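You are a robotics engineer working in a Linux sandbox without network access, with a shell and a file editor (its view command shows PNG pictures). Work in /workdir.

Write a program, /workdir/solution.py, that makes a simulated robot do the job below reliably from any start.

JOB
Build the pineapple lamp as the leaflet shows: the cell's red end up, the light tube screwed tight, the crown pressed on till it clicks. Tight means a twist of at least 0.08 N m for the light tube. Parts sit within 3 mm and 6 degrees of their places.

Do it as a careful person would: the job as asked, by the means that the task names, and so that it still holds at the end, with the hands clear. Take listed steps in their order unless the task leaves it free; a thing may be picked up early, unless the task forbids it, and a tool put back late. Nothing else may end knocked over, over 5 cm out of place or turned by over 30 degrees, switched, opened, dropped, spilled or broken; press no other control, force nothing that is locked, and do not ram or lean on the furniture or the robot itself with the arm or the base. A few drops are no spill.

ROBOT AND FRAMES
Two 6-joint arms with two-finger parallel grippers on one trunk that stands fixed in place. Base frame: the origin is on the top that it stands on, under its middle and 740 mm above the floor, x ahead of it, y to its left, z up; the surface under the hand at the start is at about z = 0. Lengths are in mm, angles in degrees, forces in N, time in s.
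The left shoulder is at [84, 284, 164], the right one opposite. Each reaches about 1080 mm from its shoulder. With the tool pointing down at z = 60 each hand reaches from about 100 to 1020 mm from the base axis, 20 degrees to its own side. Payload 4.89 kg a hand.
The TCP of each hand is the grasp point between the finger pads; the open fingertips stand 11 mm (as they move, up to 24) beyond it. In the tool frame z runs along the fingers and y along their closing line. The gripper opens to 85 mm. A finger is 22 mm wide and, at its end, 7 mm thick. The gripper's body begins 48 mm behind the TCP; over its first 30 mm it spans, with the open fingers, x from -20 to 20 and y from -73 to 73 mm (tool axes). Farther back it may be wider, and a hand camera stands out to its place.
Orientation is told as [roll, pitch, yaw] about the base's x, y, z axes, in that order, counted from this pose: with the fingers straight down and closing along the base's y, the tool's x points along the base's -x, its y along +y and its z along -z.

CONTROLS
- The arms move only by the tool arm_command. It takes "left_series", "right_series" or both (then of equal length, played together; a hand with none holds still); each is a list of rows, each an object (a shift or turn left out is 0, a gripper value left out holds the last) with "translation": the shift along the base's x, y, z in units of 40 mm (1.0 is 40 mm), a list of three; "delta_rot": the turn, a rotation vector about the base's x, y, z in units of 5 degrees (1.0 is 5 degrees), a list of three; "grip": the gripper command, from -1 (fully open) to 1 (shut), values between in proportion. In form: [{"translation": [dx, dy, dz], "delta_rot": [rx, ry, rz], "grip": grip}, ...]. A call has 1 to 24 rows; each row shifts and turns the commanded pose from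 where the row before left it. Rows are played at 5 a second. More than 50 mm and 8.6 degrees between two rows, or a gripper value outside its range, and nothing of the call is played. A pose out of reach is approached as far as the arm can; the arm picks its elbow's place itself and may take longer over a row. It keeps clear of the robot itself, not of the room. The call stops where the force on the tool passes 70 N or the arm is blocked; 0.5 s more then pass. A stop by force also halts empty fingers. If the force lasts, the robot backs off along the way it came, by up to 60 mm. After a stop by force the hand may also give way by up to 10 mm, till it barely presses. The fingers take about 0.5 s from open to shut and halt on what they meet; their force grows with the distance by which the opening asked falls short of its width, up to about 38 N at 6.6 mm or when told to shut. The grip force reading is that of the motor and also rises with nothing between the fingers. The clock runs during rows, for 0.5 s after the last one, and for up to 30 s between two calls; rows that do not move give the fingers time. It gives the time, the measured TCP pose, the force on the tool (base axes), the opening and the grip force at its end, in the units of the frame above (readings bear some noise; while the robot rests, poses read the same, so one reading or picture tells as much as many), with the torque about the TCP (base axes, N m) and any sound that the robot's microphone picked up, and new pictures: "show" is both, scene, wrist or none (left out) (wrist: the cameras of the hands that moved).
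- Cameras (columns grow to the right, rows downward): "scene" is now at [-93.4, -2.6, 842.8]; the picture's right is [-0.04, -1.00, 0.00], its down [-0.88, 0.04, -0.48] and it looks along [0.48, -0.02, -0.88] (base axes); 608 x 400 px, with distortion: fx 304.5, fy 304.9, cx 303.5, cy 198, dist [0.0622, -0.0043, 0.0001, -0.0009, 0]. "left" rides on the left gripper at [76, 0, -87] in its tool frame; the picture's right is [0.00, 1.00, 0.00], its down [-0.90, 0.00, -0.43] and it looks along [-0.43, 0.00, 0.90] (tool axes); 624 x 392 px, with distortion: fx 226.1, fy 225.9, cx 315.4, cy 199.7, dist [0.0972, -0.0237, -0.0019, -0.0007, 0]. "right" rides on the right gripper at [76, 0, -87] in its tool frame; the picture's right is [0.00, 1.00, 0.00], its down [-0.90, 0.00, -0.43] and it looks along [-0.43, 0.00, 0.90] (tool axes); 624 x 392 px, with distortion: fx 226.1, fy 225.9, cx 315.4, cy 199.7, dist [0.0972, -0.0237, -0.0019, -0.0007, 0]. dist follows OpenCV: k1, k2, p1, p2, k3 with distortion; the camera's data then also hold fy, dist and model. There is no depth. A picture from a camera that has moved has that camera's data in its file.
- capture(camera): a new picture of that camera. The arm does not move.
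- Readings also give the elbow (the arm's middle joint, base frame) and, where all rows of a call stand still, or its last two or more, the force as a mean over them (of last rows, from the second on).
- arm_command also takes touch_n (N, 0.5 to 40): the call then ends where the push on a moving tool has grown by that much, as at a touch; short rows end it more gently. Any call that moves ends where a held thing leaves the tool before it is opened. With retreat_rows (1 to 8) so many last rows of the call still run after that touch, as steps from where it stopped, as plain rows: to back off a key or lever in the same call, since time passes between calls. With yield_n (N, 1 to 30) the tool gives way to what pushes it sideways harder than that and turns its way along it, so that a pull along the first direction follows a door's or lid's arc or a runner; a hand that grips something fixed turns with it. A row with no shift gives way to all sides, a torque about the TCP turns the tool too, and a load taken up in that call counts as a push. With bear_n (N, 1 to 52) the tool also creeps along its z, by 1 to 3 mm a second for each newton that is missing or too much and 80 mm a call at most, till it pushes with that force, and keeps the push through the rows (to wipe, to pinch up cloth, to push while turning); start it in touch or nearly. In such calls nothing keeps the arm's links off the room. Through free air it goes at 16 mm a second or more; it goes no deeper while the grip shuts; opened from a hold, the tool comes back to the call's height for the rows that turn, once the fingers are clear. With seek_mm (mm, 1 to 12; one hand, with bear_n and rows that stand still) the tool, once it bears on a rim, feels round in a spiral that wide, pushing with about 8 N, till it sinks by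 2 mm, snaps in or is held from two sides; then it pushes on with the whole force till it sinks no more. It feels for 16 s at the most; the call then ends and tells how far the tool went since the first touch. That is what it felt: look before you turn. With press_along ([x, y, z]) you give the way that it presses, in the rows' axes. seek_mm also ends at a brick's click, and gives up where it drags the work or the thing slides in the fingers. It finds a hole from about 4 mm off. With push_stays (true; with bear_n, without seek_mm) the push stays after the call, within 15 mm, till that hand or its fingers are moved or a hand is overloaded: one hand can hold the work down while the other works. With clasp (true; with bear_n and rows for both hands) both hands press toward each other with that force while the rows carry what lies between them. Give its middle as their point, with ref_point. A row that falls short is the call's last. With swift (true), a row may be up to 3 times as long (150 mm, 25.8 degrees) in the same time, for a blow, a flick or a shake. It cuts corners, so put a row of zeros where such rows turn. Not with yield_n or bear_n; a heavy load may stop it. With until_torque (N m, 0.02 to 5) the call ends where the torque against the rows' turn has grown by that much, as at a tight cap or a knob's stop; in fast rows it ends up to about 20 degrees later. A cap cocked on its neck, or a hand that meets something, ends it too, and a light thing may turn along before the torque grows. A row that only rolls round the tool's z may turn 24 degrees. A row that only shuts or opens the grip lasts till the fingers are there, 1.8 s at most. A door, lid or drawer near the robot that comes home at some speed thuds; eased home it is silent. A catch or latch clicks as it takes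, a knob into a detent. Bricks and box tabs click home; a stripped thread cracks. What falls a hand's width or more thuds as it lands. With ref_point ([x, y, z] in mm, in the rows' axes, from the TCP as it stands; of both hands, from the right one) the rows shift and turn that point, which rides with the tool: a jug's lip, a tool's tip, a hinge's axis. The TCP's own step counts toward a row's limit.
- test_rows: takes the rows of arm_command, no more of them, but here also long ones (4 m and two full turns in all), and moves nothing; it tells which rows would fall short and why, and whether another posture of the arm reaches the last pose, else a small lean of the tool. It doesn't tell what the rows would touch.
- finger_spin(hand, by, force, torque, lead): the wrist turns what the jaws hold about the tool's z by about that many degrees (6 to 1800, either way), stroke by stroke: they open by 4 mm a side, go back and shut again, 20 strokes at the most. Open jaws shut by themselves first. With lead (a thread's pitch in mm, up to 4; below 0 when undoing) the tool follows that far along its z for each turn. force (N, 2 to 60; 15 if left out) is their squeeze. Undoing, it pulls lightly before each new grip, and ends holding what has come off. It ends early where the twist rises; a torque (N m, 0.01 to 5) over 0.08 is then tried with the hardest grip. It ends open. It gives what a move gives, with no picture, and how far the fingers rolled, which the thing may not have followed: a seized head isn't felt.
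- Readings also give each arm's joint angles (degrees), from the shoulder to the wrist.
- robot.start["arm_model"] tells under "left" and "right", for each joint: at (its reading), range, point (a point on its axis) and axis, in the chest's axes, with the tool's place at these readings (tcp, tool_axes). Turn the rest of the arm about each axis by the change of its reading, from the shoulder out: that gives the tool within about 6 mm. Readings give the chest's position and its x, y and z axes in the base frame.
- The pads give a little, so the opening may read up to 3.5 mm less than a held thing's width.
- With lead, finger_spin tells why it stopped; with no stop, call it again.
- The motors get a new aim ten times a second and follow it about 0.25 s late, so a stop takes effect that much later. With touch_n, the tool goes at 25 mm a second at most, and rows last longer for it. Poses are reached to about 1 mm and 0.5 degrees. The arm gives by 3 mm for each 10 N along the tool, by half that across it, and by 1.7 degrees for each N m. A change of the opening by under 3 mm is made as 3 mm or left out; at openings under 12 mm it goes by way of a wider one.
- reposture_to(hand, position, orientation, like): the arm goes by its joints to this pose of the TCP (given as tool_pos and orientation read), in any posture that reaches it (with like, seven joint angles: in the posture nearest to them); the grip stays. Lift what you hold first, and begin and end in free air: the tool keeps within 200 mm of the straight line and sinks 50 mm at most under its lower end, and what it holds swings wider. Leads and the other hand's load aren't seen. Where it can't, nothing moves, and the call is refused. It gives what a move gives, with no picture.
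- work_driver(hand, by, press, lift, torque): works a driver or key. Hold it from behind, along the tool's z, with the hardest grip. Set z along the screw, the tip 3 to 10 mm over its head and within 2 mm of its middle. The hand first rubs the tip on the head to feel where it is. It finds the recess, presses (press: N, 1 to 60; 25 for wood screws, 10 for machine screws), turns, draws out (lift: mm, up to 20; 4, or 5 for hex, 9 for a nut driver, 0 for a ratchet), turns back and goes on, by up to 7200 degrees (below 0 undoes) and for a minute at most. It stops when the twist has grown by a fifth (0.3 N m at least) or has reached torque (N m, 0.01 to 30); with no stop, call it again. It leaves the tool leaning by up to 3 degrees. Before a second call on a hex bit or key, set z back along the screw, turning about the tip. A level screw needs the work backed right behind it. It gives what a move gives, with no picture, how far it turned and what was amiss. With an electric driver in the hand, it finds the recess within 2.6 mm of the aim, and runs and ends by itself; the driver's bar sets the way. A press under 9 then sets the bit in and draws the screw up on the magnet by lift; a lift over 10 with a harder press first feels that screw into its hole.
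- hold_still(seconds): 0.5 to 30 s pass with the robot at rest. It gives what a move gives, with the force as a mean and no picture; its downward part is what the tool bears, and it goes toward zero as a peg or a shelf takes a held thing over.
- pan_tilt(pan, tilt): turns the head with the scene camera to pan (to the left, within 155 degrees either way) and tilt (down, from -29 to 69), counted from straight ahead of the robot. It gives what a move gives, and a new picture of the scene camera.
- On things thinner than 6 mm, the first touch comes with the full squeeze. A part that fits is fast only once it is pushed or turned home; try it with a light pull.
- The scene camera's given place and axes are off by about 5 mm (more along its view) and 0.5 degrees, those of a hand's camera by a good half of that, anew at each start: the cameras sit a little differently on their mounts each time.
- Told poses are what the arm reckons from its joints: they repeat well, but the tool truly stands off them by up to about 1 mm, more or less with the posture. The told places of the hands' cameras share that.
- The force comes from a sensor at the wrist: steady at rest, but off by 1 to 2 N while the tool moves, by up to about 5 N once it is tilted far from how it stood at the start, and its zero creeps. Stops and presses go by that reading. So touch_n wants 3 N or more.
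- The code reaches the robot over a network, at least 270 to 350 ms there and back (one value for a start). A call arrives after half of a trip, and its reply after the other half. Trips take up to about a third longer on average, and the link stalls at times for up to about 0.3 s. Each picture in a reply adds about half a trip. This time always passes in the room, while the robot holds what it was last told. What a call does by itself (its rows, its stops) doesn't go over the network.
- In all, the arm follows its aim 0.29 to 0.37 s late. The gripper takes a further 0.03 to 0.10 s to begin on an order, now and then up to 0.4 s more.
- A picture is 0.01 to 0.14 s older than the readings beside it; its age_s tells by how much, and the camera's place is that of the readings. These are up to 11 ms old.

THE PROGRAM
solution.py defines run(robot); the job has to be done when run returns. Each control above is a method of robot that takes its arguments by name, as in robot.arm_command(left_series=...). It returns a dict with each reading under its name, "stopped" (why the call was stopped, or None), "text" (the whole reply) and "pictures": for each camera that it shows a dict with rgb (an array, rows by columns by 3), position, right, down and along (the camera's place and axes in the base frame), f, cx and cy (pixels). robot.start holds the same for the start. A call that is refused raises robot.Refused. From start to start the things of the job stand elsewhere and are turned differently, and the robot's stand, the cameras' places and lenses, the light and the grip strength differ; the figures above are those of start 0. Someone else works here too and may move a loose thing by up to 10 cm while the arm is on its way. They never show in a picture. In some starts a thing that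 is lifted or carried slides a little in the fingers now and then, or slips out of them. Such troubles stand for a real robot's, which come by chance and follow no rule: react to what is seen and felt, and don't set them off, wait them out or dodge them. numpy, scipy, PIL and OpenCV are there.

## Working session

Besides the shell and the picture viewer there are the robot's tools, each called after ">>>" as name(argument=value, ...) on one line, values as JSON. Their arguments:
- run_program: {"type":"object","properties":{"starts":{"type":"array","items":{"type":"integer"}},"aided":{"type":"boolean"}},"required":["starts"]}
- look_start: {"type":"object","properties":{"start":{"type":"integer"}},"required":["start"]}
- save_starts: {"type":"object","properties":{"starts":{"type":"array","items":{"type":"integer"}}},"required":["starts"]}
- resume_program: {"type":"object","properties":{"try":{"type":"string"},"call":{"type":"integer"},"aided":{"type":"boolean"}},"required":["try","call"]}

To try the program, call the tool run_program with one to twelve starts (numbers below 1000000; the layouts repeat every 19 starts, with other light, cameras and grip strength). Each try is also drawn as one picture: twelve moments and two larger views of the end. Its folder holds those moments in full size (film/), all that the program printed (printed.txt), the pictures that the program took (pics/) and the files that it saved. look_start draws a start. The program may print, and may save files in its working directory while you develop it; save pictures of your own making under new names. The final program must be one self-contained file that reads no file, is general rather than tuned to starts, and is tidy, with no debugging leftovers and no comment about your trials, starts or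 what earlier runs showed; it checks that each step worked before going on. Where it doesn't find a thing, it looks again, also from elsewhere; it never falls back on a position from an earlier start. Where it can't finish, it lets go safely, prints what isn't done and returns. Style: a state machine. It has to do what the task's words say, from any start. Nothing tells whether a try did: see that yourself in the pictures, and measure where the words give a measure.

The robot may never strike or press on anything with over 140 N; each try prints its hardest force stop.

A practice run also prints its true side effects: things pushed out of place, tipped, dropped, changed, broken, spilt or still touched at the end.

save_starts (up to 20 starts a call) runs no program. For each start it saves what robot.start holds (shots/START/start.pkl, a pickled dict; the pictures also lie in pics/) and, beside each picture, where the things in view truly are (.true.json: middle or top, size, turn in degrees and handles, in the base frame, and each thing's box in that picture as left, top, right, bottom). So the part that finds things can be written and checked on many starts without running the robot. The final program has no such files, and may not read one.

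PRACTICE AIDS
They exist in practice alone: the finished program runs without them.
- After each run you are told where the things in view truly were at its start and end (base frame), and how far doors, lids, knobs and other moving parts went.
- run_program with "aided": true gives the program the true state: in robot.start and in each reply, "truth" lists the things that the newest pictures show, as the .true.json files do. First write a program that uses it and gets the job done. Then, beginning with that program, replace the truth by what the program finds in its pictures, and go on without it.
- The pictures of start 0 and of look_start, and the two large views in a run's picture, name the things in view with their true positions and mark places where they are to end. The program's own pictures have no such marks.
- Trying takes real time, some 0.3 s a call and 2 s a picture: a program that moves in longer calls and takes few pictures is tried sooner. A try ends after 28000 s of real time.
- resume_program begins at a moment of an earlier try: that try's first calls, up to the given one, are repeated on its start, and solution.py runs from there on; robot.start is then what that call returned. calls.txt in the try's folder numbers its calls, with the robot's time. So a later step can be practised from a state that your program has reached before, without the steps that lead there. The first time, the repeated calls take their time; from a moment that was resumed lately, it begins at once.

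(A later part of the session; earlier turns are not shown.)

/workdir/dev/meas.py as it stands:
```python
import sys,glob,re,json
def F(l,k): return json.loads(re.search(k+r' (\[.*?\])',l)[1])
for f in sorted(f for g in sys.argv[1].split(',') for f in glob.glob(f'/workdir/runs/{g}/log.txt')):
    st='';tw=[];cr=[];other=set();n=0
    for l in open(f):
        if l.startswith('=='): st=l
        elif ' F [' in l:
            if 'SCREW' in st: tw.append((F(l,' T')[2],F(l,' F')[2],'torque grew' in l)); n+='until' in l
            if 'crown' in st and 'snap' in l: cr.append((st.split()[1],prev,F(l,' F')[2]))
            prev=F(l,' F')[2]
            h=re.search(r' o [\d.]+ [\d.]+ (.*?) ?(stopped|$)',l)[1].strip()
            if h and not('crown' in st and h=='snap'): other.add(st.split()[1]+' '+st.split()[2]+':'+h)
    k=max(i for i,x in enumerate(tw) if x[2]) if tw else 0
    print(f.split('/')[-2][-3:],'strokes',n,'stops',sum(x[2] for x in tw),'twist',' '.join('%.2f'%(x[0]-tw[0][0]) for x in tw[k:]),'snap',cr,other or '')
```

>>> run_program(starts=[127,128,129,130,131,132,133,134,135,136])

```text
start 127: the program ran to its end; ended at 537 s after 283 calls; force stops 0; side effects: none; picture: runs/027_start127/film.png
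truly, at the start (base frame, mm): lamp foot middle [303.0, 259.0, 17.0], turned -160.0 degrees; lamp cell middle [133.0, 247.0, 25.0], turned -62.0 degrees; orange crystal ring middle [373.0, -200.0, 12.0], turned 83.0 degrees; yellow crystal ring middle [30.0, -146.0, 12.0], turned -101.0 degrees; green crystal ring middle [286.0, -264.0, 12.0], turned 88.0 degrees; leaf collar middle [241.0, 126.0, 10.0], turned 141.0 degrees; light tube middle [270.0, -106.0, 15.0], turned -92.0 degrees; leaf crown middle [132.0, -254.0, 15.0], turned -117.0 degrees; leaflet middle [525.0, -36.0, 133.0], turned -90.0 degrees; sealed bead pot middle [600.0, -460.0, 39.0], turned -90.0 degrees; sealed bead pot middle [610.0, 410.0, 39.0], turned -90.0 degrees; sealed bead pot middle [590.0, 500.0, 39.0], turned -90.0 degrees
truly, at the end (base frame, mm): lamp foot middle [304.0, 257.0, 17.0], turned -162.0 degrees; orange crystal ring middle [305.0, 257.0, 36.0], turned -128.0 degrees; yellow crystal ring middle [304.0, 257.0, 60.0], turned -17.0 degrees; green crystal ring middle [304.0, 257.0, 84.0], turned 147.0 degrees; leaf collar middle [304.0, 258.0, 106.0], turned 180.0 degrees; leaf crown middle [304.0, 257.0, 137.0], turned -87.0 degrees
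The cell is fitted.
The light tube is fitted.
The orange ring is fitted.
The yellow ring is fitted.
The green ring is fitted.
The leaf collar is fitted.
The leaf crown is fitted.
The lamp is built.
calls 283 real 636 cpu 41

start 128: the program ran to its end; ended at 536 s after 269 calls; force stops 0; side effects: none; picture: runs/027_start128/film.png
truly, at the start (base frame, mm): lamp foot middle [185.0, 136.0, 17.0], turned -73.0 degrees; lamp cell middle [286.0, -11.0, 25.0], turned -141.0 degrees; orange crystal ring middle [403.0, -136.0, 12.0], turned -105.0 degrees; yellow crystal ring middle [409.0, -294.0, 12.0], turned -171.0 degrees; green crystal ring middle [417.0, 18.0, 12.0], turned 55.0 degrees; leaf collar middle [302.0, -317.0, 10.0], turned -119.0 degrees; light tube middle [299.0, 126.0, 15.0], turned -98.0 degrees; leaf crown middle [266.0, -127.0, 15.0], turned 148.0 degrees; sealed bead pot middle [690.0, 400.0, 39.0], turned -90.0 degrees; sealed bead pot middle [710.0, 310.0, 39.0], turned -90.0 degrees; leaflet middle [634.0, -40.0, 133.0], turned -95.0 degrees; sealed bead pot middle [680.0, 680.0, 39.0], turned -90.0 degrees
truly, at the end (base frame, mm): lamp foot middle [185.0, 136.0, 17.0], turned -84.0 degrees; orange crystal ring middle [185.0, 136.0, 36.0], turned -60.0 degrees; yellow crystal ring middle [185.0, 136.0, 60.0], turned -106.0 degrees; green crystal ring middle [185.0, 136.0, 84.0], turned 86.0 degrees; leaf collar middle [184.0, 136.0, 106.0], turned -25.0 degrees; leaf crown middle [185.0, 136.0, 137.0], turned -59.0 degrees
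The cell is fitted.
The light tube is fitted.
The orange ring is fitted.
The yellow ring is fitted.
The green ring is fitted.
The leaf collar is fitted.
The leaf crown is fitted.
The lamp is built.
calls 269 real 682 cpu 38

start 129: the program ran to its end; ended at 593 s after 302 calls; force stops 0; side effects: none; picture: runs/027_start129/film.png
truly, at the start (base frame, mm): lamp foot middle [224.0, 212.0, 17.0], turned -170.0 degrees; lamp cell middle [254.0, 339.0, 25.0], turned 147.0 degrees; orange crystal ring middle [273.0, -211.0, 12.0], turned 85.0 degrees; yellow crystal ring middle [102.0, 158.0, 12.0], turned 70.0 degrees; green crystal ring middle [221.0, 59.0, 12.0], turned -176.0 degrees; leaf collar middle [407.0, 199.0, 10.0], turned 174.0 degrees; light tube middle [305.0, 395.0, 15.0], turned 172.0 degrees; leaf crown middle [335.0, -26.0, 15.0], turned -94.0 degrees; leaflet middle [608.0, 150.0, 133.0], turned -93.0 degrees; sealed bead pot middle [660.0, 560.0, 39.0], turned -90.0 degrees; sealed bead pot middle [640.0, 650.0, 39.0], turned -90.0 degrees
truly, at the end (base frame, mm): lamp foot middle [282.0, 138.0, 17.0], turned -173.0 degrees; orange crystal ring middle [283.0, 138.0, 36.0], turned 131.0 degrees; yellow crystal ring middle [283.0, 138.0, 60.0], turned 54.0 degrees; green crystal ring middle [283.0, 138.0, 84.0], turned -176.0 degrees; leaf collar middle [283.0, 138.0, 106.0], turned -169.0 degrees; light tube middle [282.0, 138.0, 71.0], turned 140.0 degrees; leaf crown middle [282.0, 138.0, 137.0], turned -59.0 degrees
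The cell is fitted.
The light tube is fitted.
The orange ring is fitted.
The yellow ring is fitted.
The green ring is fitted.
The leaf collar is fitted.
The leaf crown is fitted.
The lamp is built.
calls 302 real 686 cpu 59

start 130: the program ran to its end; ended at 586 s after 308 calls; force stops 0; side effects: none; picture: runs/027_start130/film.png
truly, at the start (base frame, mm): lamp foot middle [152.0, 6.0, 17.0], turned -169.0 degrees; lamp cell middle [120.0, 154.0, 25.0], turned -85.0 degrees; orange crystal ring middle [124.0, -255.0, 12.0], turned 107.0 degrees; yellow crystal ring middle [329.0, 8.0, 12.0], turned 116.0 degrees; green crystal ring middle [207.0, -127.0, 12.0], turned -85.0 degrees; leaf collar middle [336.0, 148.0, 10.0], turned -10.0 degrees; light tube middle [276.0, 261.0, 15.0], turned -119.0 degrees; leaf crown middle [345.0, -128.0, 15.0], turned 59.0 degrees; sealed bead pot middle [650.0, -410.0, 39.0], turned -90.0 degrees; leaflet middle [552.0, -26.0, 133.0], turned -93.0 degrees; sealed bead pot middle [660.0, 460.0, 39.0], turned -90.0 degrees; sealed bead pot middle [640.0, 550.0, 39.0], turned -90.0 degrees
truly, at the end (base frame, mm): lamp foot middle [154.0, 6.0, 17.0], turned -174.0 degrees; orange crystal ring middle [154.0, 6.0, 36.0], turned 65.0 degrees; yellow crystal ring middle [154.0, 6.0, 60.0], turned 102.0 degrees; green crystal ring middle [154.0, 5.0, 84.0], turned -85.0 degrees; leaf collar middle [154.0, 6.0, 106.0], turned -59.0 degrees; leaf crown middle [154.0, 6.0, 137.0], turned 30.0 degrees
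The cell is fitted.
The light tube is fitted.
The orange ring is fitted.
The yellow ring is fitted.
The green ring is fitted.
The leaf collar is fitted.
The leaf crown is fitted.
The lamp is built.
calls 308 real 693 cpu 46

start 131: the program ran to its end; ended at 500 s after 264 calls; force stops 0; side effects: none; picture: runs/027_start131/film.png
truly, at the start (base frame, mm): lamp foot middle [231.0, 35.0, 17.0], turned 34.0 degrees; lamp cell middle [312.0, 163.0, 25.0], turned -142.0 degrees; orange crystal ring middle [202.0, -105.0, 12.0], turned -26.0 degrees; yellow crystal ring middle [445.0, -90.0, 12.0], turned 148.0 degrees; green crystal ring middle [241.0, 314.0, 12.0], turned 11.0 degrees; leaf collar middle [414.0, 142.0, 10.0], turned -94.0 degrees; light tube middle [347.0, 278.0, 15.0], turned -39.0 degrees; leaf crown middle [248.0, 182.0, 15.0], turned 172.0 degrees; sealed bead pot middle [640.0, 650.0, 39.0], turned -90.0 degrees; sealed bead pot middle [660.0, 560.0, 39.0], turned -90.0 degrees; leaflet middle [600.0, 206.0, 133.0], turned -78.0 degrees; sealed bead pot middle [650.0, -310.0, 39.0], turned -90.0 degrees; sealed bead pot middle [630.0, 930.0, 39.0], turned -90.0 degrees
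truly, at the end (base frame, mm): lamp foot middle [232.0, 36.0, 17.0], turned 33.0 degrees; orange crystal ring middle [232.0, 36.0, 36.0], turned -12.0 degrees; yellow crystal ring middle [231.0, 36.0, 60.0], turned 178.0 degrees; green crystal ring middle [231.0, 37.0, 84.0], turned 12.0 degrees; leaf collar middle [231.0, 36.0, 106.0], turned -75.0 degrees; light tube middle [232.0, 36.0, 71.0], turned 60.0 degrees; leaf crown middle [232.0, 36.0, 137.0], turned -29.0 degrees
The cell is fitted.
The light tube is fitted.
The orange ring is fitted.
The yellow ring is fitted.
The green ring is fitted.
The leaf collar is fitted.
The leaf crown is fitted.
The lamp is built.
calls 264 real 604 cpu 43

start 132: the program ran to its end; ended at 683 s after 329 calls; force stops 0; side effects: none; picture: runs/027_start132/film.png
truly, at the start (base frame, mm): lamp foot middle [224.0, 121.0, 17.0], turned -104.0 degrees; lamp cell middle [-6.0, 83.0, 25.0], turned -97.0 degrees; orange crystal ring middle [209.0, -228.0, 12.0], turned -162.0 degrees; yellow crystal ring middle [32.0, 214.0, 12.0], turned 130.0 degrees; green crystal ring middle [121.0, -10.0, 12.0], turned -72.0 degrees; light tube middle [102.0, 137.0, 15.0], turned -175.0 degrees; leaf crown middle [210.0, -135.0, 15.0], turned 28.0 degrees; sealed bead pot middle [560.0, 510.0, 39.0], turned -90.0 degrees; leaflet middle [427.0, 16.0, 133.0], turned -91.0 degrees; sealed bead pot middle [550.0, -360.0, 39.0], turned -90.0 degrees; sealed bead pot middle [540.0, 600.0, 39.0], turned -90.0 degrees
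truly, at the end (base frame, mm): lamp foot middle [223.0, 122.0, 17.0], turned -107.0 degrees; lamp cell middle [222.0, 122.0, 33.0], turned -113.0 degrees; orange crystal ring middle [222.0, 122.0, 36.0], turned -177.0 degrees; yellow crystal ring middle [222.0, 121.0, 60.0], turned 112.0 degrees; green crystal ring middle [223.0, 121.0, 84.0], turned 137.0 degrees; leaf collar middle [223.0, 122.0, 106.0], turned -22.0 degrees; light tube middle [223.0, 122.0, 71.0], turned -78.0 degrees; leaf crown middle [223.0, 122.0, 137.0], turned 36.0 degrees
The cell is fitted.
The light tube is fitted.
The orange ring is fitted.
The yellow ring is fitted.
Setback: the right arm stopped: stopped in row 4 (right hand): the held thing left the tool; the commanded pose is now the measured one
The green ring is fitted.
The leaf collar is fitted.
The leaf crown is fitted.
The lamp is built.
calls 329 real 793 cpu 62

start 133: the program ran to its end; ended at 651 s after 322 calls; force stops 0; side effects: none; picture: runs/027_start133/film.png
truly, at the start (base frame, mm): lamp foot middle [384.0, 133.0, 17.0], turned -9.0 degrees; lamp cell middle [388.0, -114.0, 25.0], turned 85.0 degrees; orange crystal ring middle [405.0, -186.0, 12.0], turned -75.0 degrees; yellow crystal ring middle [205.0, -203.0, 12.0], turned 139.0 degrees; green crystal ring middle [196.0, 42.0, 12.0], turned 53.0 degrees; leaf collar middle [400.0, 272.0, 10.0], turned -31.0 degrees; light tube middle [255.0, 195.0, 15.0], turned 60.0 degrees; leaf crown middle [344.0, -40.0, 15.0], turned -71.0 degrees; leaflet middle [603.0, 151.0, 133.0], turned -92.0 degrees; sealed bead pot middle [710.0, 510.0, 39.0], turned -90.0 degrees; sealed bead pot middle [690.0, 600.0, 39.0], turned -90.0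 degrees; sealed bead pot middle [700.0, -360.0, 39.0], turned -90.0 degrees
truly, at the end (base frame, mm): lamp foot middle [386.0, 132.0, 17.0], turned -12.0 degrees; orange crystal ring middle [387.0, 132.0, 36.0], turned -150.0 degrees; yellow crystal ring middle [386.0, 132.0, 60.0], turned 168.0 degrees; green crystal ring middle [386.0, 133.0, 84.0], turned 69.0 degrees; leaf collar middle [386.0, 132.0, 106.0], turned -67.0 degrees; leaf crown middle [386.0, 132.0, 137.0], turned -136.0 degrees
The cell is fitted.
The light tube is fitted.
Setback: the left arm stopped: stopped in row 7 (left hand): the held thing left the tool; the commanded pose is now the measured one
The orange ring is fitted.
The yellow ring is fitted.
The green ring is fitted.
The leaf collar is fitted.
The leaf crown is fitted.
The lamp is built.
calls 322 real 789 cpu 57

start 134: the program ran to its end; ended at 493 s after 253 calls; force stops 0; side effects: none; picture: runs/027_start134/film.png
truly, at the start (base frame, mm): lamp foot middle [172.0, 205.0, 17.0], turned -100.0 degrees; lamp cell middle [292.0, 6.0, 25.0], turned -111.0 degrees; orange crystal ring middle [386.0, 15.0, 12.0], turned -165.0 degrees; yellow crystal ring middle [197.0, 21.0, 12.0], turned -154.0 degrees; green crystal ring middle [347.0, 104.0, 12.0], turned 46.0 degrees; leaf collar middle [402.0, 256.0, 10.0], turned -89.0 degrees; light tube middle [275.0, -167.0, 15.0], turned -174.0 degrees; leaf crown middle [420.0, -233.0, 15.0], turned 148.0 degrees; leaflet middle [632.0, 85.0, 133.0], turned -97.0 degrees; sealed bead pot middle [690.0, 500.0, 39.0], turned -90.0 degrees; sealed bead pot middle [710.0, 410.0, 39.0], turned -90.0 degrees; sealed bead pot middle [680.0, 780.0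, 39.0], turned -90.0 degrees
truly, at the end (base frame, mm): lamp foot middle [172.0, 205.0, 17.0], turned -103.0 degrees; orange crystal ring middle [171.0, 204.0, 36.0], turned -165.0 degrees; yellow crystal ring middle [172.0, 205.0, 60.0], turned -94.0 degrees; green crystal ring middle [171.0, 205.0, 84.0], turned 76.0 degrees; leaf collar middle [171.0, 204.0, 106.0], turned -120.0 degrees; leaf crown middle [172.0, 205.0, 137.0], turned -121.0 degrees
The cell is fitted.
The light tube is fitted.
The orange ring is fitted.
The yellow ring is fitted.
The green ring is fitted.
The leaf collar is fitted.
The leaf crown is fitted.
The lamp is built.
calls 253 real 588 cpu 37

start 135: the program ran to its end; ended at 722 s after 348 calls; force stops 0; side effects: none; picture: runs/027_start135/film.png
truly, at the start (base frame, mm): lamp foot middle [131.0, 62.0, 17.0], turned -98.0 degrees; lamp cell middle [327.0, 180.0, 25.0], turned -154.0 degrees; orange crystal ring middle [215.0, -124.0, 12.0], turned 127.0 degrees; yellow crystal ring middle [16.0, -96.0, 12.0], turned 97.0 degrees; green crystal ring middle [312.0, 106.0, 12.0], turned -77.0 degrees; leaf collar middle [234.0, 200.0, 10.0], turned 140.0 degrees; light tube middle [104.0, 179.0, 15.0], turned 126.0 degrees; leaf crown middle [300.0, -9.0, 15.0], turned 36.0 degrees; leaflet middle [527.0, 179.0, 133.0], turned -101.0 degrees; sealed bead pot middle [600.0, -360.0, 39.0], turned -90.0 degrees; sealed bead pot middle [610.0, 510.0, 39.0], turned -90.0 degrees; sealed bead pot middle [590.0, 600.0, 39.0], turned -90.0 degrees
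truly, at the end (base frame, mm): lamp foot middle [132.0, 64.0, 17.0], turned -102.0 degrees; yellow crystal ring middle [133.0, 63.0, 60.0], turned 77.0 degrees; green crystal ring middle [133.0, 64.0, 84.0], turned -67.0 degrees; leaf collar middle [132.0, 64.0, 106.0], turned 150.0 degrees; light tube middle [132.0, 64.0, 71.0], turned -138.0 degrees; leaf crown middle [132.0, 64.0, 137.0], turned -29.0 degrees
The cell is fitted.
Setback: the light tube is not between the pads
The light tube is fitted.
The orange ring is fitted.
The yellow ring is fitted.
The green ring is fitted.
The leaf collar is fitted.
The leaf crown is fitted.
The lamp is built.
calls 348 real 824 cpu 70

start 136: the program ran to its end; ended at 549 s after 280 calls; force stops 0; side effects: none; picture: runs/027_start136/film.png
truly, at the start (base frame, mm): lamp foot middle [278.0, 67.0, 17.0], turned 81.0 degrees; orange crystal ring middle [249.0, -211.0, 12.0], turned -37.0 degrees; yellow crystal ring middle [380.0, 32.0, 12.0], turned 85.0 degrees; green crystal ring middle [175.0, -50.0, 12.0], turned 45.0 degrees; leaf collar middle [293.0, 210.0, 10.0], turned 121.0 degrees; light tube middle [155.0, 121.0, 15.0], turned 178.0 degrees; leaf crown middle [265.0, -64.0, 15.0], turned -18.0 degrees; leaflet middle [532.0, 88.0, 133.0], turned -90.0 degrees; sealed bead pot middle [650.0, -410.0, 39.0], turned -90.0 degrees; sealed bead pot middle [660.0, 460.0, 39.0], turned -90.0 degrees; sealed bead pot middle [640.0, 550.0, 39.0], turned -90.0 degrees
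truly, at the end (base frame, mm): lamp foot middle [278.0, 69.0, 17.0], turned 76.0 degrees; lamp cell middle [278.0, 69.0, 33.0], turned -73.0 degrees; orange crystal ring middle [279.0, 69.0, 36.0], turned -7.0 degrees; yellow crystal ring middle [279.0, 69.0, 60.0], turned 115.0 degrees; green crystal ring middle [278.0, 69.0, 84.0], turned 45.0 degrees; leaf collar middle [279.0, 69.0, 106.0], turned 135.0 degrees; light tube middle [278.0, 69.0, 71.0], turned -94.0 degrees; leaf crown middle [278.0, 69.0, 137.0], turned -45.0 degrees
The cell is fitted.
The light tube is fitted.
The orange ring is fitted.
The yellow ring is fitted.
The green ring is fitted.
The leaf collar is fitted.
The leaf crown is fitted.
The lamp is built.
calls 280 real 634 cpu 57
```

```bash
cd /workdir/dev && export OMP_NUM_THREADS=1 && python meas.py '027*'; cat harness.py
```

```text
127 strokes 5 stops 1 twist -0.07 -0.07 0.13 0.12 0.13 0.15 0.15 0.16 0.16 0.17 0.22 snap [('PRESS', 31.3, 36.9)] 
128 strokes 5 stops 1 twist -0.09 -0.10 0.10 0.12 0.12 0.12 0.13 0.14 0.14 0.24 snap [('PRESS', 25.0, 27.6)] 
129 strokes 5 stops 1 twist -0.10 -0.09 0.09 0.10 0.11 0.12 0.12 0.13 0.13 0.13 0.26 snap [('PRESS', 16.1, 16.5)] 
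130 strokes 5 stops 1 twist -0.08 -0.06 0.11 0.10 0.13 0.14 0.13 0.15 0.16 0.15 0.17 0.24 snap [('PRESS', 25.9, 29.0)] 
131 strokes 5 stops 1 twist -0.07 -0.08 0.12 0.12 0.12 0.15 0.15 0.14 0.25 snap [('PRESS', 25.8, 29.4)] 
132 strokes 5 stops 1 twist -0.06 -0.06 0.10 0.12 0.15 0.13 0.15 0.17 0.15 0.16 0.18 snap [('PRESS', 19.0, 22.6)] 
133 strokes 5 stops 1 twist -0.09 -0.06 0.12 0.11 0.14 0.13 0.14 0.12 0.20 snap [('PRESS', 32.9, 30.8)] 
134 strokes 5 stops 1 twist -0.07 -0.07 0.10 0.11 0.12 0.14 0.15 0.15 0.15 0.24 snap [('PRESS', 16.5, 21.3)] 
135 strokes 5 stops 1 twist -0.08 -0.06 0.09 0.11 0.11 0.13 0.13 0.14 0.11 0.16 0.15 0.25 snap [('PRESS', 22.8, 24.0)] 
136 strokes 5 stops 1 twist -0.06 -0.05 0.15 0.16 0.13 0.16 0.24 snap [('PRESS', 30.7, 34.1)] 


# ---- development harness
import pickle, time, traceback
np.set_printoptions(precision=2,suppress=True,linewidth=200)
TRUTH={}; VIEWS=[]; CALLS=[0]; LOG=[None]; LAST=[None]; STATE=['']
NAMES={'lamp foot':'FOOT','lamp cell':'CELL','light tube':'TUBE','orange crystal ring':'ORANGE','yellow crystal ring':'YELLOW','green crystal ring':'GREEN','leaf collar':'COLLAR','leaf crown':'CROWN','leaflet':'LEAFLET'}
def log(*a): print(*a,file=LOG[0],flush=True)
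def true_pose(t):
    n=NAMES[t['name']]; c=np.array(t['centre'],float)
    if n=='LEAFLET': return frame(c*[1,1,0],UP*(t['yaw']+90))@frame([-96.5,0,0])
    h={'FOOT':33,'CELL':50,'TUBE':94,'COLLAR':20,'CROWN':60}.get(n,24)
    if t['tilt']<45: T=frame(c,UP*t['yaw'])
    elif n=='CROWN': T=frame(c,UP*t['yaw'])@frame(turn=[t['tilt'],0,0])
    else: T=frame(c,UP*t['yaw'])@frame(turn=[0,t['tilt'],0])
    return T@frame([0,0,-h/2])
def tp(part):
    for k,v in NAMES.items():
        if globals()[v] is part and k in TRUTH: return true_pose(TRUTH[k])
class Spy:
    def __init__(s,r):
        s._r=r; s.start=r.start; s.Refused=r.Refused; s._truth(r.start)
    def _truth(s,r):
        for t in r.get('truth') or []:
            o=TRUTH.get(t['name'])
            if t['name'] in NAMES and (o is None or norm(np.subtract(o['centre'],t['centre']))>1.5 or abs(o['tilt']-t['tilt'])>1): log('      truth',t['name'],t['centre'],t['yaw'],t['tilt'],t['foot_top_z'])
            TRUTH[t['name']]=t
    def __getattr__(s,n):
        f=getattr(s._r,n)
        def g(**k):
            CALLS[0]+=1; r=f(**k); s._truth(r)
            for p in (r.get('pictures') or {}).values(): LAST[0]=p
            if n=='arm_command':
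                h='left' if 'left_series' in k else 'right'; rows=k[h+'_series']
                log(f'   {CALLS[0]} t{r["time_s"]:.0f} {h[0]} n{len(rows)}',*[f'{a}={b}' for a,b in k.items() if 'series' not in a],r[h+'_tool_pos'],r[h+'_orientation'],'F',r[h+'_contact_force'],'T',r[h+'_ft_torque'],'o',r[h+'_opening'],r[h+'_grip_force'],r.get('heard') or '',(r['stopped'] or '')[:110])
            elif n=='test_rows' and 'fall short' in r['text']: log('   test',r['text'][:400])
            return r
        return g
_step=Job.step
def step(self,state):
    log('==',state.name,self.part and self.part.name,f'cpu {time.process_time():.0f}')
    STATE[0]=state.name; return _step(self,state)
Job.step=step
_view=Job.view
def view(self,pan=None):
    v=_view(self,pan); n=len(VIEWS); VIEWS.append(0); hand=self.arm.side if pan is None else None
    pickle.dump(dict(picture=LAST[0],hand=hand,arms={a.side:(a.stance,a.pose,a.opening) for a in self.arms},truth=dict(TRUTH),id=n,call=CALLS[0],tag=STATE[0],part=self.part and self.part.name,lamp=[p.name for p in self.table.lamp],held=self.grasp and self.grasp.held,mount=self.arm.mount if hand else np.eye(4),poses={p.name:T for p,T in self.table.poses.items()},leaflet=self.table.leaflet),open(f'v{n:03d}.pkl','wb'))
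    log('   view',n,hand); return v
Job.view=view
def show(p,T): return f'{p.name} {p.middle(T).round(1)} t{tilt_of(T):.0f} h{heading(T[:3,2]):.0f}'
def wrapm(cls,name,after):
    f=getattr(cls,name)
    def g(self,*a):
        before=dict(getattr(self,'poses',{})); r=f(self,*a); after(self,r,before,*a); return r
    setattr(cls,name,g)
wrapm(Table,'update',lambda s,r,b,v:log('   update',len(r),'leaflet',s.leaflet[:2,3].round(),[show(p,s.poses[p]) for p in r if p not in b or norm(p.middle(b[p])-p.middle(s.poses[p]))>6 or norm(b[p][:3,2]-s.poses[p][:3,2])>.2]))
wrapm(Table,'locate',lambda s,r,b,v,p:log('   locate',show(p,r)))
wrapm(Table,'camera_mount',lambda s,r,b,v:log('   mount',len(v),r[:3,3],Rotation.from_matrix(r[:3,:3]).as_rotvec(degrees=True),s.poses[FOOT][:2,3]))
wrapm(Table,'in_hand',lambda s,r,b,v,t,h:log('   in_hand',s.held.name,r[:3,3],'slip',r[:3,3]-h[:3,3],round(upright_lean(r)-upright_lean(h),1),'%.2f'%v.support(s.held,t@r,v.cover({}),(0,1))))
wrapm(Table,'on_lamp',lambda s,r,b,v,p:log('   on_lamp',p.name,r is not None and '%.1f %.2f'%(r[2,3]-p.seat,v.likeness(p,r,v.cover({})))))
wrapm(Planner,'choose_grasp',lambda s,r,b,p:r and log('   grasp',r.arm.side,r.purpose.name,r.stance.round(),round(r.end_lean)))
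wrapm(Job,'set_back',lambda s,r,b,t,m:log('!!',t))
wrapm(Job,'gap',lambda s,r,b:log('   gap %.1f'%r))
def run(robot):
    LOG[0]=open('log.txt','w'); t=time.time()
    try: Job(Spy(robot)).run()
    except Exception: print(traceback.format_exc()[-1200:])
    print(f'calls {CALLS[0]} real {time.time()-t:.0f} cpu {time.process_time():.0f}')
```

View /workdir/runs/027_start135/film.png

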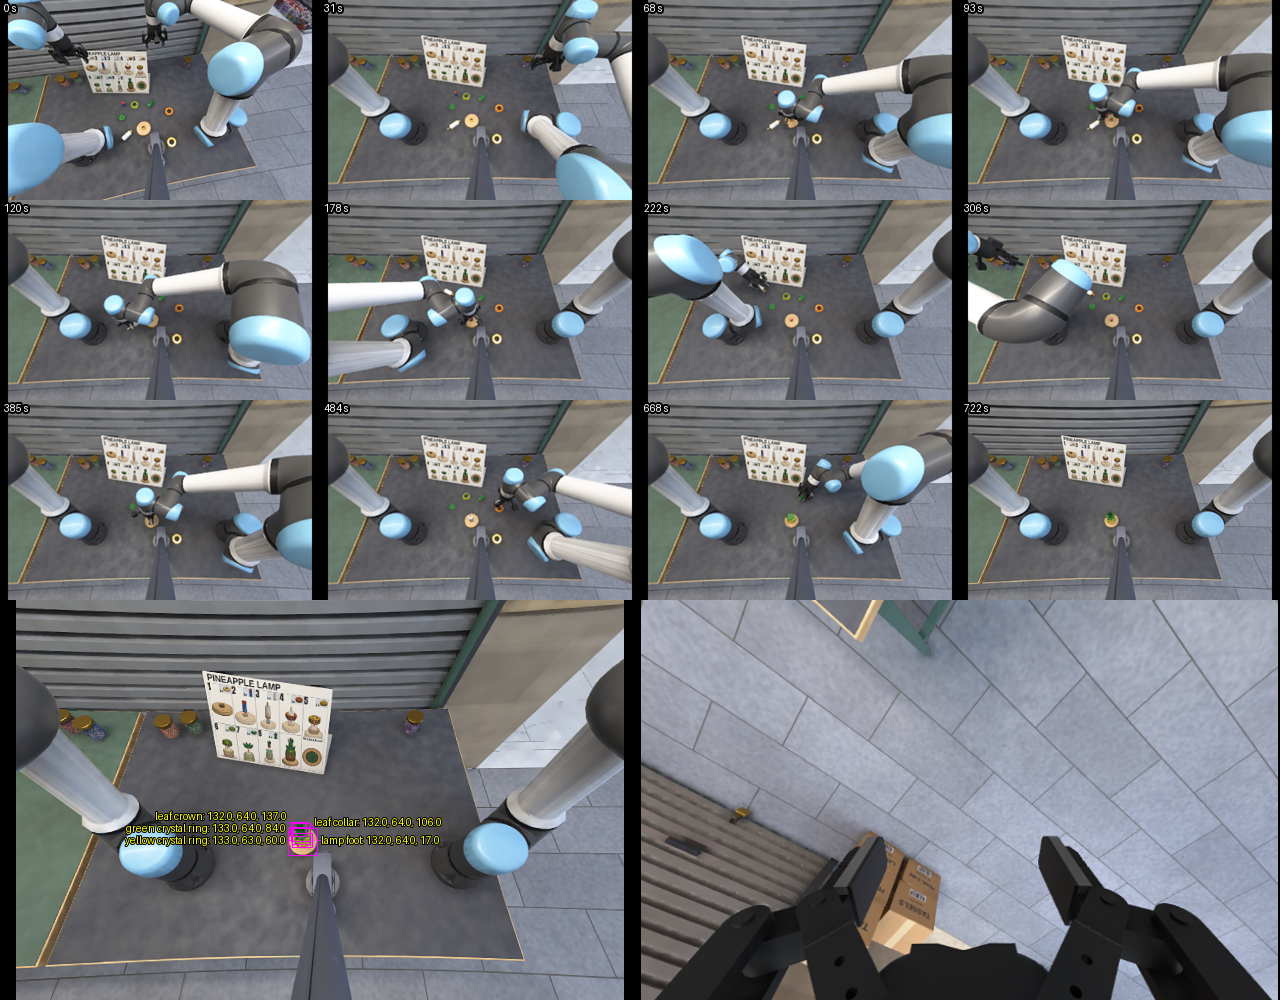

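```bash
cd /workdir/runs && grep -n -B22 -A22 '!!' 027_start135/log.txt | cut -c1-230
```

```text
111-   view 17 left
112-   update 3 leaflet [443. 195.] ['leaf collar [233.5 204.2   9.1] t0 h0', 'green ring [315.6 107.1  12. ] t0 h0', 'lamp foot [127.  62.  12.] t0 h0']
113-   85 t192 l n15 [126.9, 62.0, 103.4] [0.1, 0.0, -165.0] F [0.7, -0.6, -0.4] T [0.11, 0.08, -0.02] o 85.3 0.1  
114-   view 18 left
115-   update 2 leaflet [443. 195.] ['orange ring [ 217.8 -126.5   12. ] t0 h0', 'lamp foot [131.9  66.8  12. ] t0 h0']
116-   88 t198 l n15 [188.5, -31.4, 126.1] [0.1, 45.2, -60.0] F [0.8, -0.1, -0.3] T [0.02, 0.1, 0.09] o 85.3 0.0  
117-   view 19 left
118-   update 5 leaflet [443. 195.] ['light tube [353.1 247.9  15. ] t90 h61', 'lamp foot [126.7  61.7  12. ] t0 h0', 'yellow ring [   7.6 -101.7   12. ] t0 h0']
119-   91 t205 l n22 [125.1, 63.2, 103.0] [0.0, -0.3, 135.0] F [0.6, -0.8, 0.0] T [0.13, 0.06, 0.01] o 85.3 0.1  
120-   view 20 left
121-   update 4 leaflet [443. 195.] ['leaf collar [240.9 206.7   9.1] t0 h0', 'green ring [321.  110.4  12. ] t0 h180', 'yellow ring [ 14.8 -99.6  12. ] t0 h0', 'lamp foot [135.6  64.3  12. ] t0 h0']
122-   mount 6 [3.91 0.51 6.9 ] [ 0.03  0.03 -0.63] [131.28  62.62]
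123-== PICK light tube cpu 34
124-   grasp left TURN [361. 261.  27.  61.  45.] -45
125-   93 t209 l n1 [125.2, 63.2, 103.0] [0.0, -0.3, 135.0] F [0.5, -0.8, 0.1] T [0.12, 0.04, 0.0] o 44.4 0.1  
126-   95 t215 l n24 [282.0, 195.0, 95.7] [-0.1, 30.1, -34.7] F [0.4, -0.4, -0.9] T [0.09, 0.09, 0.0] o 44.4 0.1  
127-   96 t219 l n13 [360.0, 261.3, 92.2] [-0.1, 45.1, 60.2] F [0.2, -0.7, -2.1] T [-0.16, 0.17, -0.13] o 44.4 0.1  
128-   view 21 left
129-   update 5 leaflet [434. 197.] ['light tube [348.8 240.9  15. ] t90 h60', 'green ring [312.7 105.7  12. ] t0 h0', 'lamp foot [128.6  56.8  12. ] t0 h0', 'leaf collar [233.5 198.9   9.1] t0 h0', 'leaf crown [301.8  -9.7  14.8]
130-   98 t222 l n1 [355.2, 254.0, 71.8] [-0.1, 45.1, 60.2] F [0.4, -0.7, -1.8] T [-0.1, 0.16, -0.12] o 44.4 0.0  
131-   99 t225 l n11 touch_n=5 [355.8, 254.1, 26.1] [-0.1, 45.1, 60.2] F [0.1, -0.6, -1.8] T [-0.13, 0.14, -0.1] o 44.4 0.0  
132-   100 t227 l n1 [355.7, 254.2, 26.1] [-0.1, 45.1, 60.2] F [0.2, -0.4, -1.9] T [-0.16, 0.14, -0.1] o 0.0 37.5  
133:!! the light tube is not between the pads
134-== RECOVER light tube cpu 36
135-   101 t228 l n3 [355.7, 254.1, 26.1] [-0.1, 45.1, 60.2] F [0.3, -0.4, -1.7] T [-0.13, 0.15, -0.11] o 0.0 37.4  
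136-   102 t230 l n1 [355.7, 254.1, 26.1] [-0.1, 45.1, 60.2] F [0.2, -0.2, -1.6] T [-0.16, 0.12, -0.09] o 44.4 0.0  
137-   103 t234 l n12 [355.3, 254.4, 175.8] [-0.1, 45.0, 60.2] F [0.2, -0.7, -2.1] T [-0.15, 0.16, -0.12] o 44.4 0.1  
138-== SURVEY light tube cpu 36
139-   105 t240 l n24 [-190.8, 769.5, 378.8] [0.0, 0.1, 139.7] F [0.3, 0.0, 0.0] T [0.01, 0.03, 0.0] o 44.4 0.1  
140-   106 t241 l n1 [-190.5, 769.7, 378.8] [0.1, 0.0, 139.7] F [0.7, 0.1, -0.2] T [-0.01, 0.09, 0.0] o 44.4 0.0  
141-   view 22 None
142-   update 6 leaflet [441. 189.] ['green ring [313.2  99.3  12. ] t0 h0', 'leaf collar [233.7 192.6   9.1] t0 h0', 'light tube [391.7 309.4  15. ] t90 h56', 'leaf crown [299.8 -16.4  14.8] t84 h-56']
143-== FIND light tube cpu 38
144-   109 t252 r n24 [384.9, -180.6, 199.4] [-0.3, 3.0, -65.0] F [-0.8, -0.4, 0.1] T [0.05, -0.12, 0.0] o 85.3 0.0  
145-   110 t256 r n17 [393.3, 309.9, 115.6] [0.1, 0.0, 60.1] F [-0.7, -0.8, 0.3] T [0.12, -0.12, 0.02] o 85.3 0.0  
146-   view 23 right
147-   update 1 leaflet [431. 181.] ['light tube [395.4 318.1  15. ] t90 h54']
148-== PICK light tube cpu 39
149-   grasp right SHIFT [398. 322.  28.  54. -20.] -20
150-   112 t259 r n1 [393.5, 309.7, 115.8] [0.1, 0.0, 60.0] F [-0.8, -0.7, 0.5] T [0.1, -0.11, 0.0] o 43.5 0.0  
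151-   114 t261 r n4 [399.1, 322.9, 95.8] [-0.2, -20.3, 54.4] F [-0.3, -0.1, 1.2] T [-0.07, 0.01, -0.01] o 43.5 0.2  
152-   view 24 right
153-   update 1 leaflet [432. 177.] []
154-   116 t264 r n1 [400.1, 323.0, 75.4] [-0.2, -20.1, 54.0] F [-0.5, 1.0, 1.2] T [-0.2, -0.02, -0.05] o 43.5 0.0  
155-   117 t267 r n11 touch_n=5 [399.6, 322.6, 29.2] [-0.2, -20.0, 54.1] F [-1.5, 0.9, 0.9] T [-0.18, -0.17, -0.09] o 43.5 0.1  
```

```bash
cd /workdir/runs && for s in 132 133; do grep -n -B8 -A10 '!!' 027_start$s/log.txt | cut -c1-230; echo; done
```

```text
303-   224 t476 r n1 [119.5, -8.8, 114.8] [0.0, 0.2, 29.9] F [-0.4, 0.2, 0.4] T [-0.01, -0.04, -0.01] o 69.2 0.0  
304-   226 t482 r n19 [120.0, -9.3, 88.8] [0.0, -0.1, 149.8] F [0.2, 0.3, 0.5] T [-0.04, 0.04, -0.01] o 69.2 0.1  
305-   view 36 right
306-   update 3 leaflet [337.  16.] []
307-   228 t484 r n1 [118.9, -9.2, 69.4] [0.0, -0.1, 149.8] F [0.0, 0.1, 0.5] T [-0.01, 0.01, 0.01] o 69.2 0.1  
308-   229 t487 r n11 touch_n=5 [119.3, -8.6, 23.4] [0.0, -0.1, 149.8] F [0.1, 0.3, 0.4] T [-0.04, 0.02, -0.01] o 69.2 0.1  
309-   230 t490 r n1 [119.3, -8.7, 23.7] [-0.1, -0.1, 149.8] F [0.3, 0.9, 0.4] T [-0.06, 0.01, -0.02] o 53.2 48.0  
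310-   231 t491 r n4 [119.1, -9.1, 89.4] [0.0, 0.0, 149.8] F [-0.2, 0.3, -0.4] T [-0.05, -0.02, -0.01] o 0.0 35.0  stopped in row 4 (right hand): the held thing left the tool; the commanded pose is now the measured one
311:!! the right arm stopped: stopped in row 4 (right hand): the held thing left the tool; the commanded pose is now the measured one
312-== RECOVER green ring cpu 47
313-   232 t493 r n3 [119.1, -9.1, 89.5] [-0.1, -0.1, 149.8] F [0.0, -0.2, -0.4] T [0.04, 0.0, -0.01] o 0.0 34.7  
314-   233 t495 r n1 [119.1, -9.1, 89.4] [-0.1, -0.1, 149.8] F [-0.2, -0.2, -0.2] T [0.02, -0.04, -0.02] o 69.2 0.0  
315-   234 t498 r n10 [118.8, -9.4, 220.2] [-0.1, -0.1, 149.8] F [-0.1, 0.3, 0.1] T [-0.01, -0.01, -0.02] o 69.2 0.2  
316-== SURVEY green ring cpu 47
317-   236 t505 r n24 [118.2, -639.4, 317.7] [0.0, -2.7, -29.9] F [0.1, 0.4, -0.6] T [-0.05, 0.02, -0.02] o 69.2 0.1  
318-   237 t509 r n16 [-191.1, -771.4, 379.7] [0.0, -0.2, -140.3] F [0.3, 0.1, -0.2] T [-0.01, 0.05, -0.02] o 69.2 0.0  
319-   view 37 None
320-   update 4 leaflet [341.  14.] ['green ring [130.9  -9.8  12. ] t0 h0', 'lamp foot [233.7 120.3  12. ] t0 h0', 'leaf collar [171.9 321.6   9.1] t0 h0', 'leaf crown [ 217.1 -137.8   14.8] t84 h-68']
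321-== FIND green ring cpu 49

172-   view 19 left
173-   update 3 leaflet [509. 155.] []
174-   132 t287 l n1 [406.6, -190.2, 72.6] [0.2, 35.2, -59.6] F [-3.0, -2.9, 0.9] T [0.19, -0.42, -0.31] o 70.4 0.0  
175-   133 t290 l n11 touch_n=5 [406.8, -190.3, 26.2] [0.2, 35.2, -59.6] F [-3.0, -2.6, 0.9] T [0.18, -0.41, -0.31] o 70.4 0.1  
176-   134 t293 l n1 [406.9, -190.4, 26.6] [0.2, 35.1, -59.6] F [-3.0, -2.4, 0.7] T [0.19, -0.41, -0.3] o 53.6 39.2  
177-   135 t294 l n4 [406.6, -190.4, 92.3] [0.2, 35.2, -59.6] F [-3.2, -2.1, -0.3] T [0.15, -0.4, -0.32] o 53.6 38.9  
178-== ALIGN orange ring cpu 26
179-   137 t297 l n8 [445.0, 59.4, 150.3] [-0.2, 35.0, -33.5] F [-2.9, -2.3, 1.0] T [0.18, -0.45, -0.27] o 0.0 31.4  stopped in row 7 (left hand): the held thing left the tool; the commanded pose is now the measured one
180:!! the left arm stopped: stopped in row 7 (left hand): the held thing left the tool; the commanded pose is now the measured one
181-== RECOVER orange ring cpu 26
182-   138 t299 l n3 [445.1, 59.3, 150.2] [-0.1, 35.1, -33.5] F [-2.9, -2.3, 0.6] T [0.19, -0.42, -0.26] o 0.0 31.6  
183-   139 t301 l n1 [445.1, 59.3, 150.2] [-0.1, 35.1, -33.5] F [-3.0, -2.5, 0.6] T [0.21, -0.44, -0.28] o 70.7 0.1  
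184-   140 t303 l n6 [444.9, 59.4, 219.6] [-0.1, 35.0, -33.5] F [-2.8, -1.9, 0.4] T [0.16, -0.39, -0.24] o 70.7 0.1  
185-== SURVEY orange ring cpu 26
186-   142 t309 l n24 [-153.8, 756.7, 361.3] [0.1, 2.2, 133.7] F [0.9, -0.9, -0.5] T [0.17, 0.13, -0.03] o 70.7 0.1  
187-   143 t311 l n2 [-190.1, 769.3, 379.7] [0.0, -0.1, 140.2] F [0.5, -0.3, 0.4] T [0.06, 0.05, -0.03] o 70.7 0.1  
188-   view 20 None
189-   update 6 leaflet [509. 150.] ['orange ring [361.7  55.1  12. ] t0 h0']
190-== FIND orange ring cpu 29
```

```bash
cd /workdir/runs && sed -n 68,110p 027_start135/log.txt | cut -c1-260; echo ...; sed -n 155,200p 027_start135/log.txt | cut -c1-260; ls 027_start135 | head -20; ls 027_start135/pics | sed -n 38,56p
```

```text
   locate lamp foot [131.7  63.2  12. ] t0 h0
   on_lamp cell -1.0 0.49
== FIND light tube cpu 18
   50 t114 r n5 [102.8, 178.8, 114.8] [-0.1, -0.2, 75.0] F [0.0, -0.5, 0.4] T [0.07, -0.02, 0.01] o 85.3 0.0  
   view 11 right
   update 4 leaflet [436. 177.] []
== PICK light tube cpu 19
   grasp right SHIFT [ 99. 185.  26. 125.   0.] 0
   52 t117 r n1 [102.8, 178.6, 114.8] [0.0, -0.3, 74.9] F [-0.2, -0.1, 0.4] T [0.02, -0.04, 0.0] o 44.4 0.0  
   54 t120 r n8 [99.0, 185.4, 91.8] [0.1, -0.1, 125.4] F [0.1, -1.0, 1.1] T [0.14, 0.01, 0.01] o 44.4 0.1  
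   view 12 right
   update 3 leaflet [436. 177.] []
   56 t123 r n1 [99.3, 184.7, 72.6] [0.0, -0.1, 125.3] F [-0.9, 0.0, 0.9] T [0.0, -0.13, 0.02] o 44.4 0.0  
   57 t126 r n11 touch_n=5 [99.2, 184.9, 26.1] [0.0, -0.1, 125.3] F [-0.1, -0.3, 1.0] T [0.05, 0.0, 0.01] o 44.4 0.1  
   58 t128 r n1 [99.2, 184.9, 26.3] [0.0, -0.2, 125.3] F [0.4, -0.8, 1.3] T [0.09, 0.06, 0.0] o 29.5 51.1  
   59 t130 r n4 [99.2, 184.6, 92.0] [0.1, -0.1, 125.3] F [-0.4, 0.0, -0.5] T [0.0, -0.06, 0.01] o 29.5 51.6  
== SET_DOWN light tube cpu 21
   61 t134 r n9 [354.5, 246.4, 91.8] [0.0, -0.1, 60.0] F [-0.9, 0.5, 0.2] T [-0.07, -0.12, 0.0] o 29.5 51.9  
   view 13 right
   update 1 leaflet [432. 183.] []
   in_hand light tube [54.07  0.    9.76] slip [-0.53  0.   -1.35] 0.0 0.91
   63 t139 r n13 touch_n=5 [354.4, 247.0, 34.2] [0.0, -0.1, 60.1] F [-0.6, -0.5, 0.2] T [0.07, -0.08, 0.01] o 29.5 51.5  
   64 t142 r n21 touch_n=5 [354.6, 246.6, 25.3] [0.0, 0.2, 60.1] F [-0.8, -0.9, 1.4] T [0.14, -0.12, 0.01] o 29.5 51.4  stopped in row 8 (right hand): the force on the tool changed by as much as was asked; the commanded pose now l
   65 t143 r n1 [354.5, 246.5, 25.3] [-0.2, -0.5, 60.1] F [0.2, -0.5, 0.4] T [0.08, 0.02, 0.0] o 44.0 0.0  
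   66 t145 r n5 [354.3, 246.5, 91.2] [-0.2, -0.5, 60.1] F [-0.4, -0.6, 0.6] T [0.09, -0.06, -0.02] o 44.0 0.1  
== FIND light tube cpu 22
   68 t147 r n2 [351.7, 240.2, 114.5] [0.0, 0.0, 60.1] F [-0.1, 0.5, 0.4] T [-0.08, -0.01, -0.01] o 44.0 0.0  
   69 t149 r n1 [351.6, 240.1, 114.6] [0.0, 0.0, 60.1] F [-0.4, 0.7, 0.6] T [-0.1, -0.06, -0.02] o 85.3 0.1  
   view 14 right
   update 3 leaflet [434. 190.] []
== PICK light tube cpu 23
   grasp left TURN [357. 254.  27.  60.  45.] -45
   72 t158 r n24 [161.2, -622.4, 283.4] [-0.1, -3.3, -71.4] F [-0.4, -0.2, 0.5] T [0.03, -0.04, 0.0] o 85.3 0.0  
   73 t161 r n10 [-189.5, -770.1, 379.9] [-0.2, -0.1, -139.9] F [0.6, -0.6, 1.2] T [0.09, 0.09, 0.02] o 85.3 0.1  
== CALIBRATE light tube cpu 24
   75 t167 l n24 [257.0, 283.3, 267.5] [-0.1, -0.2, -17.1] F [0.6, -0.3, -0.4] T [0.04, 0.07, 0.01] o 85.3 0.0  
   76 t170 l n7 [131.5, 62.1, 183.4] [-0.1, 0.1, -60.2] F [0.5, -0.1, -0.1] T [0.02, 0.07, -0.01] o 85.3 0.0  
   view 15 left
   update 6 leaflet [443. 195.] ['orange ring [ 214.4 -129.8   12. ] t0 h0']
   79 t178 l n14 [127.4, 61.8, 103.8] [-0.2, 0.0, 44.9] F [0.5, -0.4, -0.3] T [0.07, 0.06, -0.01] o 85.3 0.0  
   view 16 left
   update 6 leaflet [443. 195.] ['green ring [322.2 106.   12. ] t0 h0', 'leaf crown [308.  -14.2  14.8] t84 h-56', 'leaf collar [239.9 201.8   9.1] t0 h0', 'orange ring [ 220.1 -132.6   12. ] t0 h0', 'lamp foot [133.4  58.6  12. ] t0 h0', 'light tube [359.1 2
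   82 t185 l n15 [150.6, 28.8, 107.6] [0.0, 19.9, -60.0] F [0.1, -0.3, -0.4] T [0.07, 0.02, 0.02] o 85.3 0.1  
...
   117 t267 r n11 touch_n=5 [399.6, 322.6, 29.2] [-0.2, -20.0, 54.1] F [-1.5, 0.9, 0.9] T [-0.18, -0.17, -0.09] o 43.5 0.1  
   118 t269 r n1 [399.6, 322.6, 29.3] [-0.2, -20.0, 54.1] F [-1.6, 0.8, 1.5] T [-0.16, -0.17, -0.08] o 29.5 52.1  
   119 t271 r n4 [399.8, 322.8, 95.3] [-0.2, -20.0, 54.1] F [-0.7, 0.9, -0.1] T [-0.15, -0.08, -0.08] o 29.5 51.4  
== SET_DOWN light tube cpu 40
   121 t273 r n3 [353.8, 245.2, 96.4] [0.1, -19.9, 59.8] F [-0.4, 0.8, 0.2] T [-0.17, -0.03, -0.04] o 29.5 52.1  
   view 25 right
   update 1 leaflet [431. 170.] ['leaf collar [233.9 200.2   9.1] t0 h0']
   in_hand light tube [54.58 -0.   -2.48] slip [ 0.5  -0.    1.99] 1.2 0.92
   123 t278 r n13 touch_n=5 [354.0, 245.5, 37.7] [0.1, -19.9, 59.8] F [-0.7, 1.2, 0.8] T [-0.25, -0.06, -0.06] o 29.5 52.3  
   124 t280 r n21 touch_n=5 [353.8, 245.2, 30.9] [0.0, -19.8, 59.8] F [-0.7, 1.7, 1.9] T [-0.31, -0.05, -0.07] o 29.5 51.5  stopped in row 5 (right hand): the force on the tool changed by as much as was asked; the commanded pose now l
   125 t282 r n1 [353.8, 245.1, 30.9] [0.1, -19.8, 59.8] F [-0.8, 1.4, 1.3] T [-0.27, -0.06, -0.07] o 44.4 0.1  
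   126 t284 r n5 [354.0, 245.4, 97.1] [0.1, -19.8, 59.8] F [-0.7, 0.7, 0.6] T [-0.14, -0.06, -0.07] o 44.4 0.1  
== FIND light tube cpu 42
   128 t286 r n4 [351.6, 240.4, 115.1] [0.0, 0.0, 59.8] F [-1.4, 0.3, -0.3] T [-0.05, -0.2, 0.01] o 44.4 0.1  
   129 t287 r n1 [351.7, 240.5, 115.0] [0.0, 0.0, 59.8] F [-1.5, 0.5, -0.1] T [-0.09, -0.22, 0.0] o 85.3 0.1  
   view 26 right
   update 3 leaflet [428. 161.] ['green ring [311.6 105.7  12. ] t0 h0']
== PICK light tube cpu 43
   grasp left TURN [ 358.  252.   28. -121.  -35.] 55
   132 t296 r n24 [162.3, -621.4, 283.0] [0.2, -3.2, -71.3] F [-0.6, -0.4, 0.9] T [0.06, -0.08, 0.0] o 85.3 0.0  
   133 t299 r n10 [-189.1, -769.4, 379.7] [0.0, -0.1, -140.0] F [-1.0, 0.1, 0.2] T [0.0, -0.15, 0.02] o 85.3 0.0  
   135 t306 l n24 [373.1, 535.6, 313.0] [0.2, -24.3, -41.0] F [0.1, -0.2, 0.5] T [0.04, 0.02, -0.03] o 44.4 0.1  
   136 t309 l n11 [357.7, 249.3, 92.9] [0.1, -35.1, -120.8] F [0.1, 0.0, -0.9] T [-0.09, 0.09, -0.05] o 44.4 0.0  
   view 27 left
   update 5 leaflet [429. 162.] ['orange ring [ 212.9 -138.2   12. ] t0 h0', 'yellow ring [  11.9 -108.6   12. ] t0 h-180']
   138 t312 l n1 [357.7, 252.2, 74.3] [0.1, -35.2, -120.2] F [0.1, -0.2, -1.1] T [-0.07, 0.09, -0.06] o 44.4 0.1  
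   139 t316 l n11 touch_n=5 [357.6, 252.3, 28.5] [0.2, -35.1, -120.2] F [0.1, -0.2, -1.4] T [-0.09, 0.11, -0.05] o 44.4 0.0  
   140 t318 l n1 [357.5, 252.4, 28.6] [0.2, -35.1, -120.2] F [0.0, -0.4, -1.4] T [-0.07, 0.08, -0.04] o 29.5 51.1  
   141 t320 l n4 [357.1, 252.5, 94.4] [0.1, -35.0, -120.2] F [-0.1, -0.3, -1.8] T [-0.08, 0.08, -0.05] o 29.5 51.5  
== SET_DOWN light tube cpu 45
   143 t324 l n15 [350.3, 225.9, 127.4] [0.3, 54.8, -90.3] F [0.8, -0.5, 0.7] T [-0.11, 0.04, 0.12] o 29.5 51.8  
   view 28 left
   update 0 leaflet [431. 175.] []
   in_hand light tube [-41.81   0.    45.78] slip [-0.2  0.  -0.1] -0.0 0.54
   145 t329 l n13 touch_n=5 [350.9, 226.0, 67.6] [-0.6, 54.7, -90.5] F [0.9, -0.4, 1.0] T [-0.14, 0.05, 0.16] o 29.5 51.3  
   146 t331 l n20 touch_n=5 [350.4, 226.2, 60.8] [-0.6, 54.7, -90.5] F [1.0, -0.3, 2.0] T [-0.12, 0.04, 0.15] o 29.5 51.6  stopped in row 6 (left hand): the force on the tool changed by as much as was asked; the commanded pose now li
   147 t332 l n1 [350.4, 226.2, 60.8] [-0.6, 54.7, -90.5] F [1.1, -0.5, 1.2] T [-0.1, 0.06, 0.17] o 44.4 0.1  
   148 t334 l n5 [350.1, 226.0, 127.2] [-0.6, 54.7, -90.5] F [1.0, -0.7, 1.1] T [-0.09, 0.07, 0.14] o 44.4 0.1  
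== FIND light tube cpu 46
   150 t341 l n24 [33.4, 833.1, 380.8] [-0.1, 11.1, 94.0] F [0.0, 0.2, -0.2] T [0.0, 0.0, -0.02] o 44.4 0.1  
   151 t343 l n8 [-189.8, 769.5, 380.6] [-0.4, 0.0, 140.2] F [0.5, 0.4, 0.0] T [-0.04, 0.06, 0.0] o 44.4 0.1  
   153 t350 r n24 [360.8, -94.1, 218.5] [-0.4, -0.6, -12.9] F [-0.7, -0.5, 1.6] T [0.08, -0.11, 0.02] o 85.3 0.1  
   154 t353 r n10 [350.9, 239.6, 114.2] [0.0, -0.2, 59.9] F [-1.1, -0.8, 0.7] T [0.09, -0.16, 0.02] o 85.3 0.0  
   view 29 right
   update 3 leaflet [429. 168.] []
== PICK light tube cpu 48
calls.txt
film
film.png
log.txt
pics
printed.txt
solution.py
v000.pkl
v001.pkl
v002.pkl
v003.pkl
v004.pkl
v005.pkl
v006.pkl
v007.pkl
v008.pkl
v009.pkl
v010.pkl
v011.pkl
v012.pkl
099_left.png
103_left.json
103_left.png
106_left.json
106_left.png
110_left.json
110_left.png
114_left.json
114_left.png
117_left.json
117_left.png
123_left.json
123_left.png
135_scene.json
135_scene.png
140_right.json
140_right.png
144_right.json
144_right.png
```

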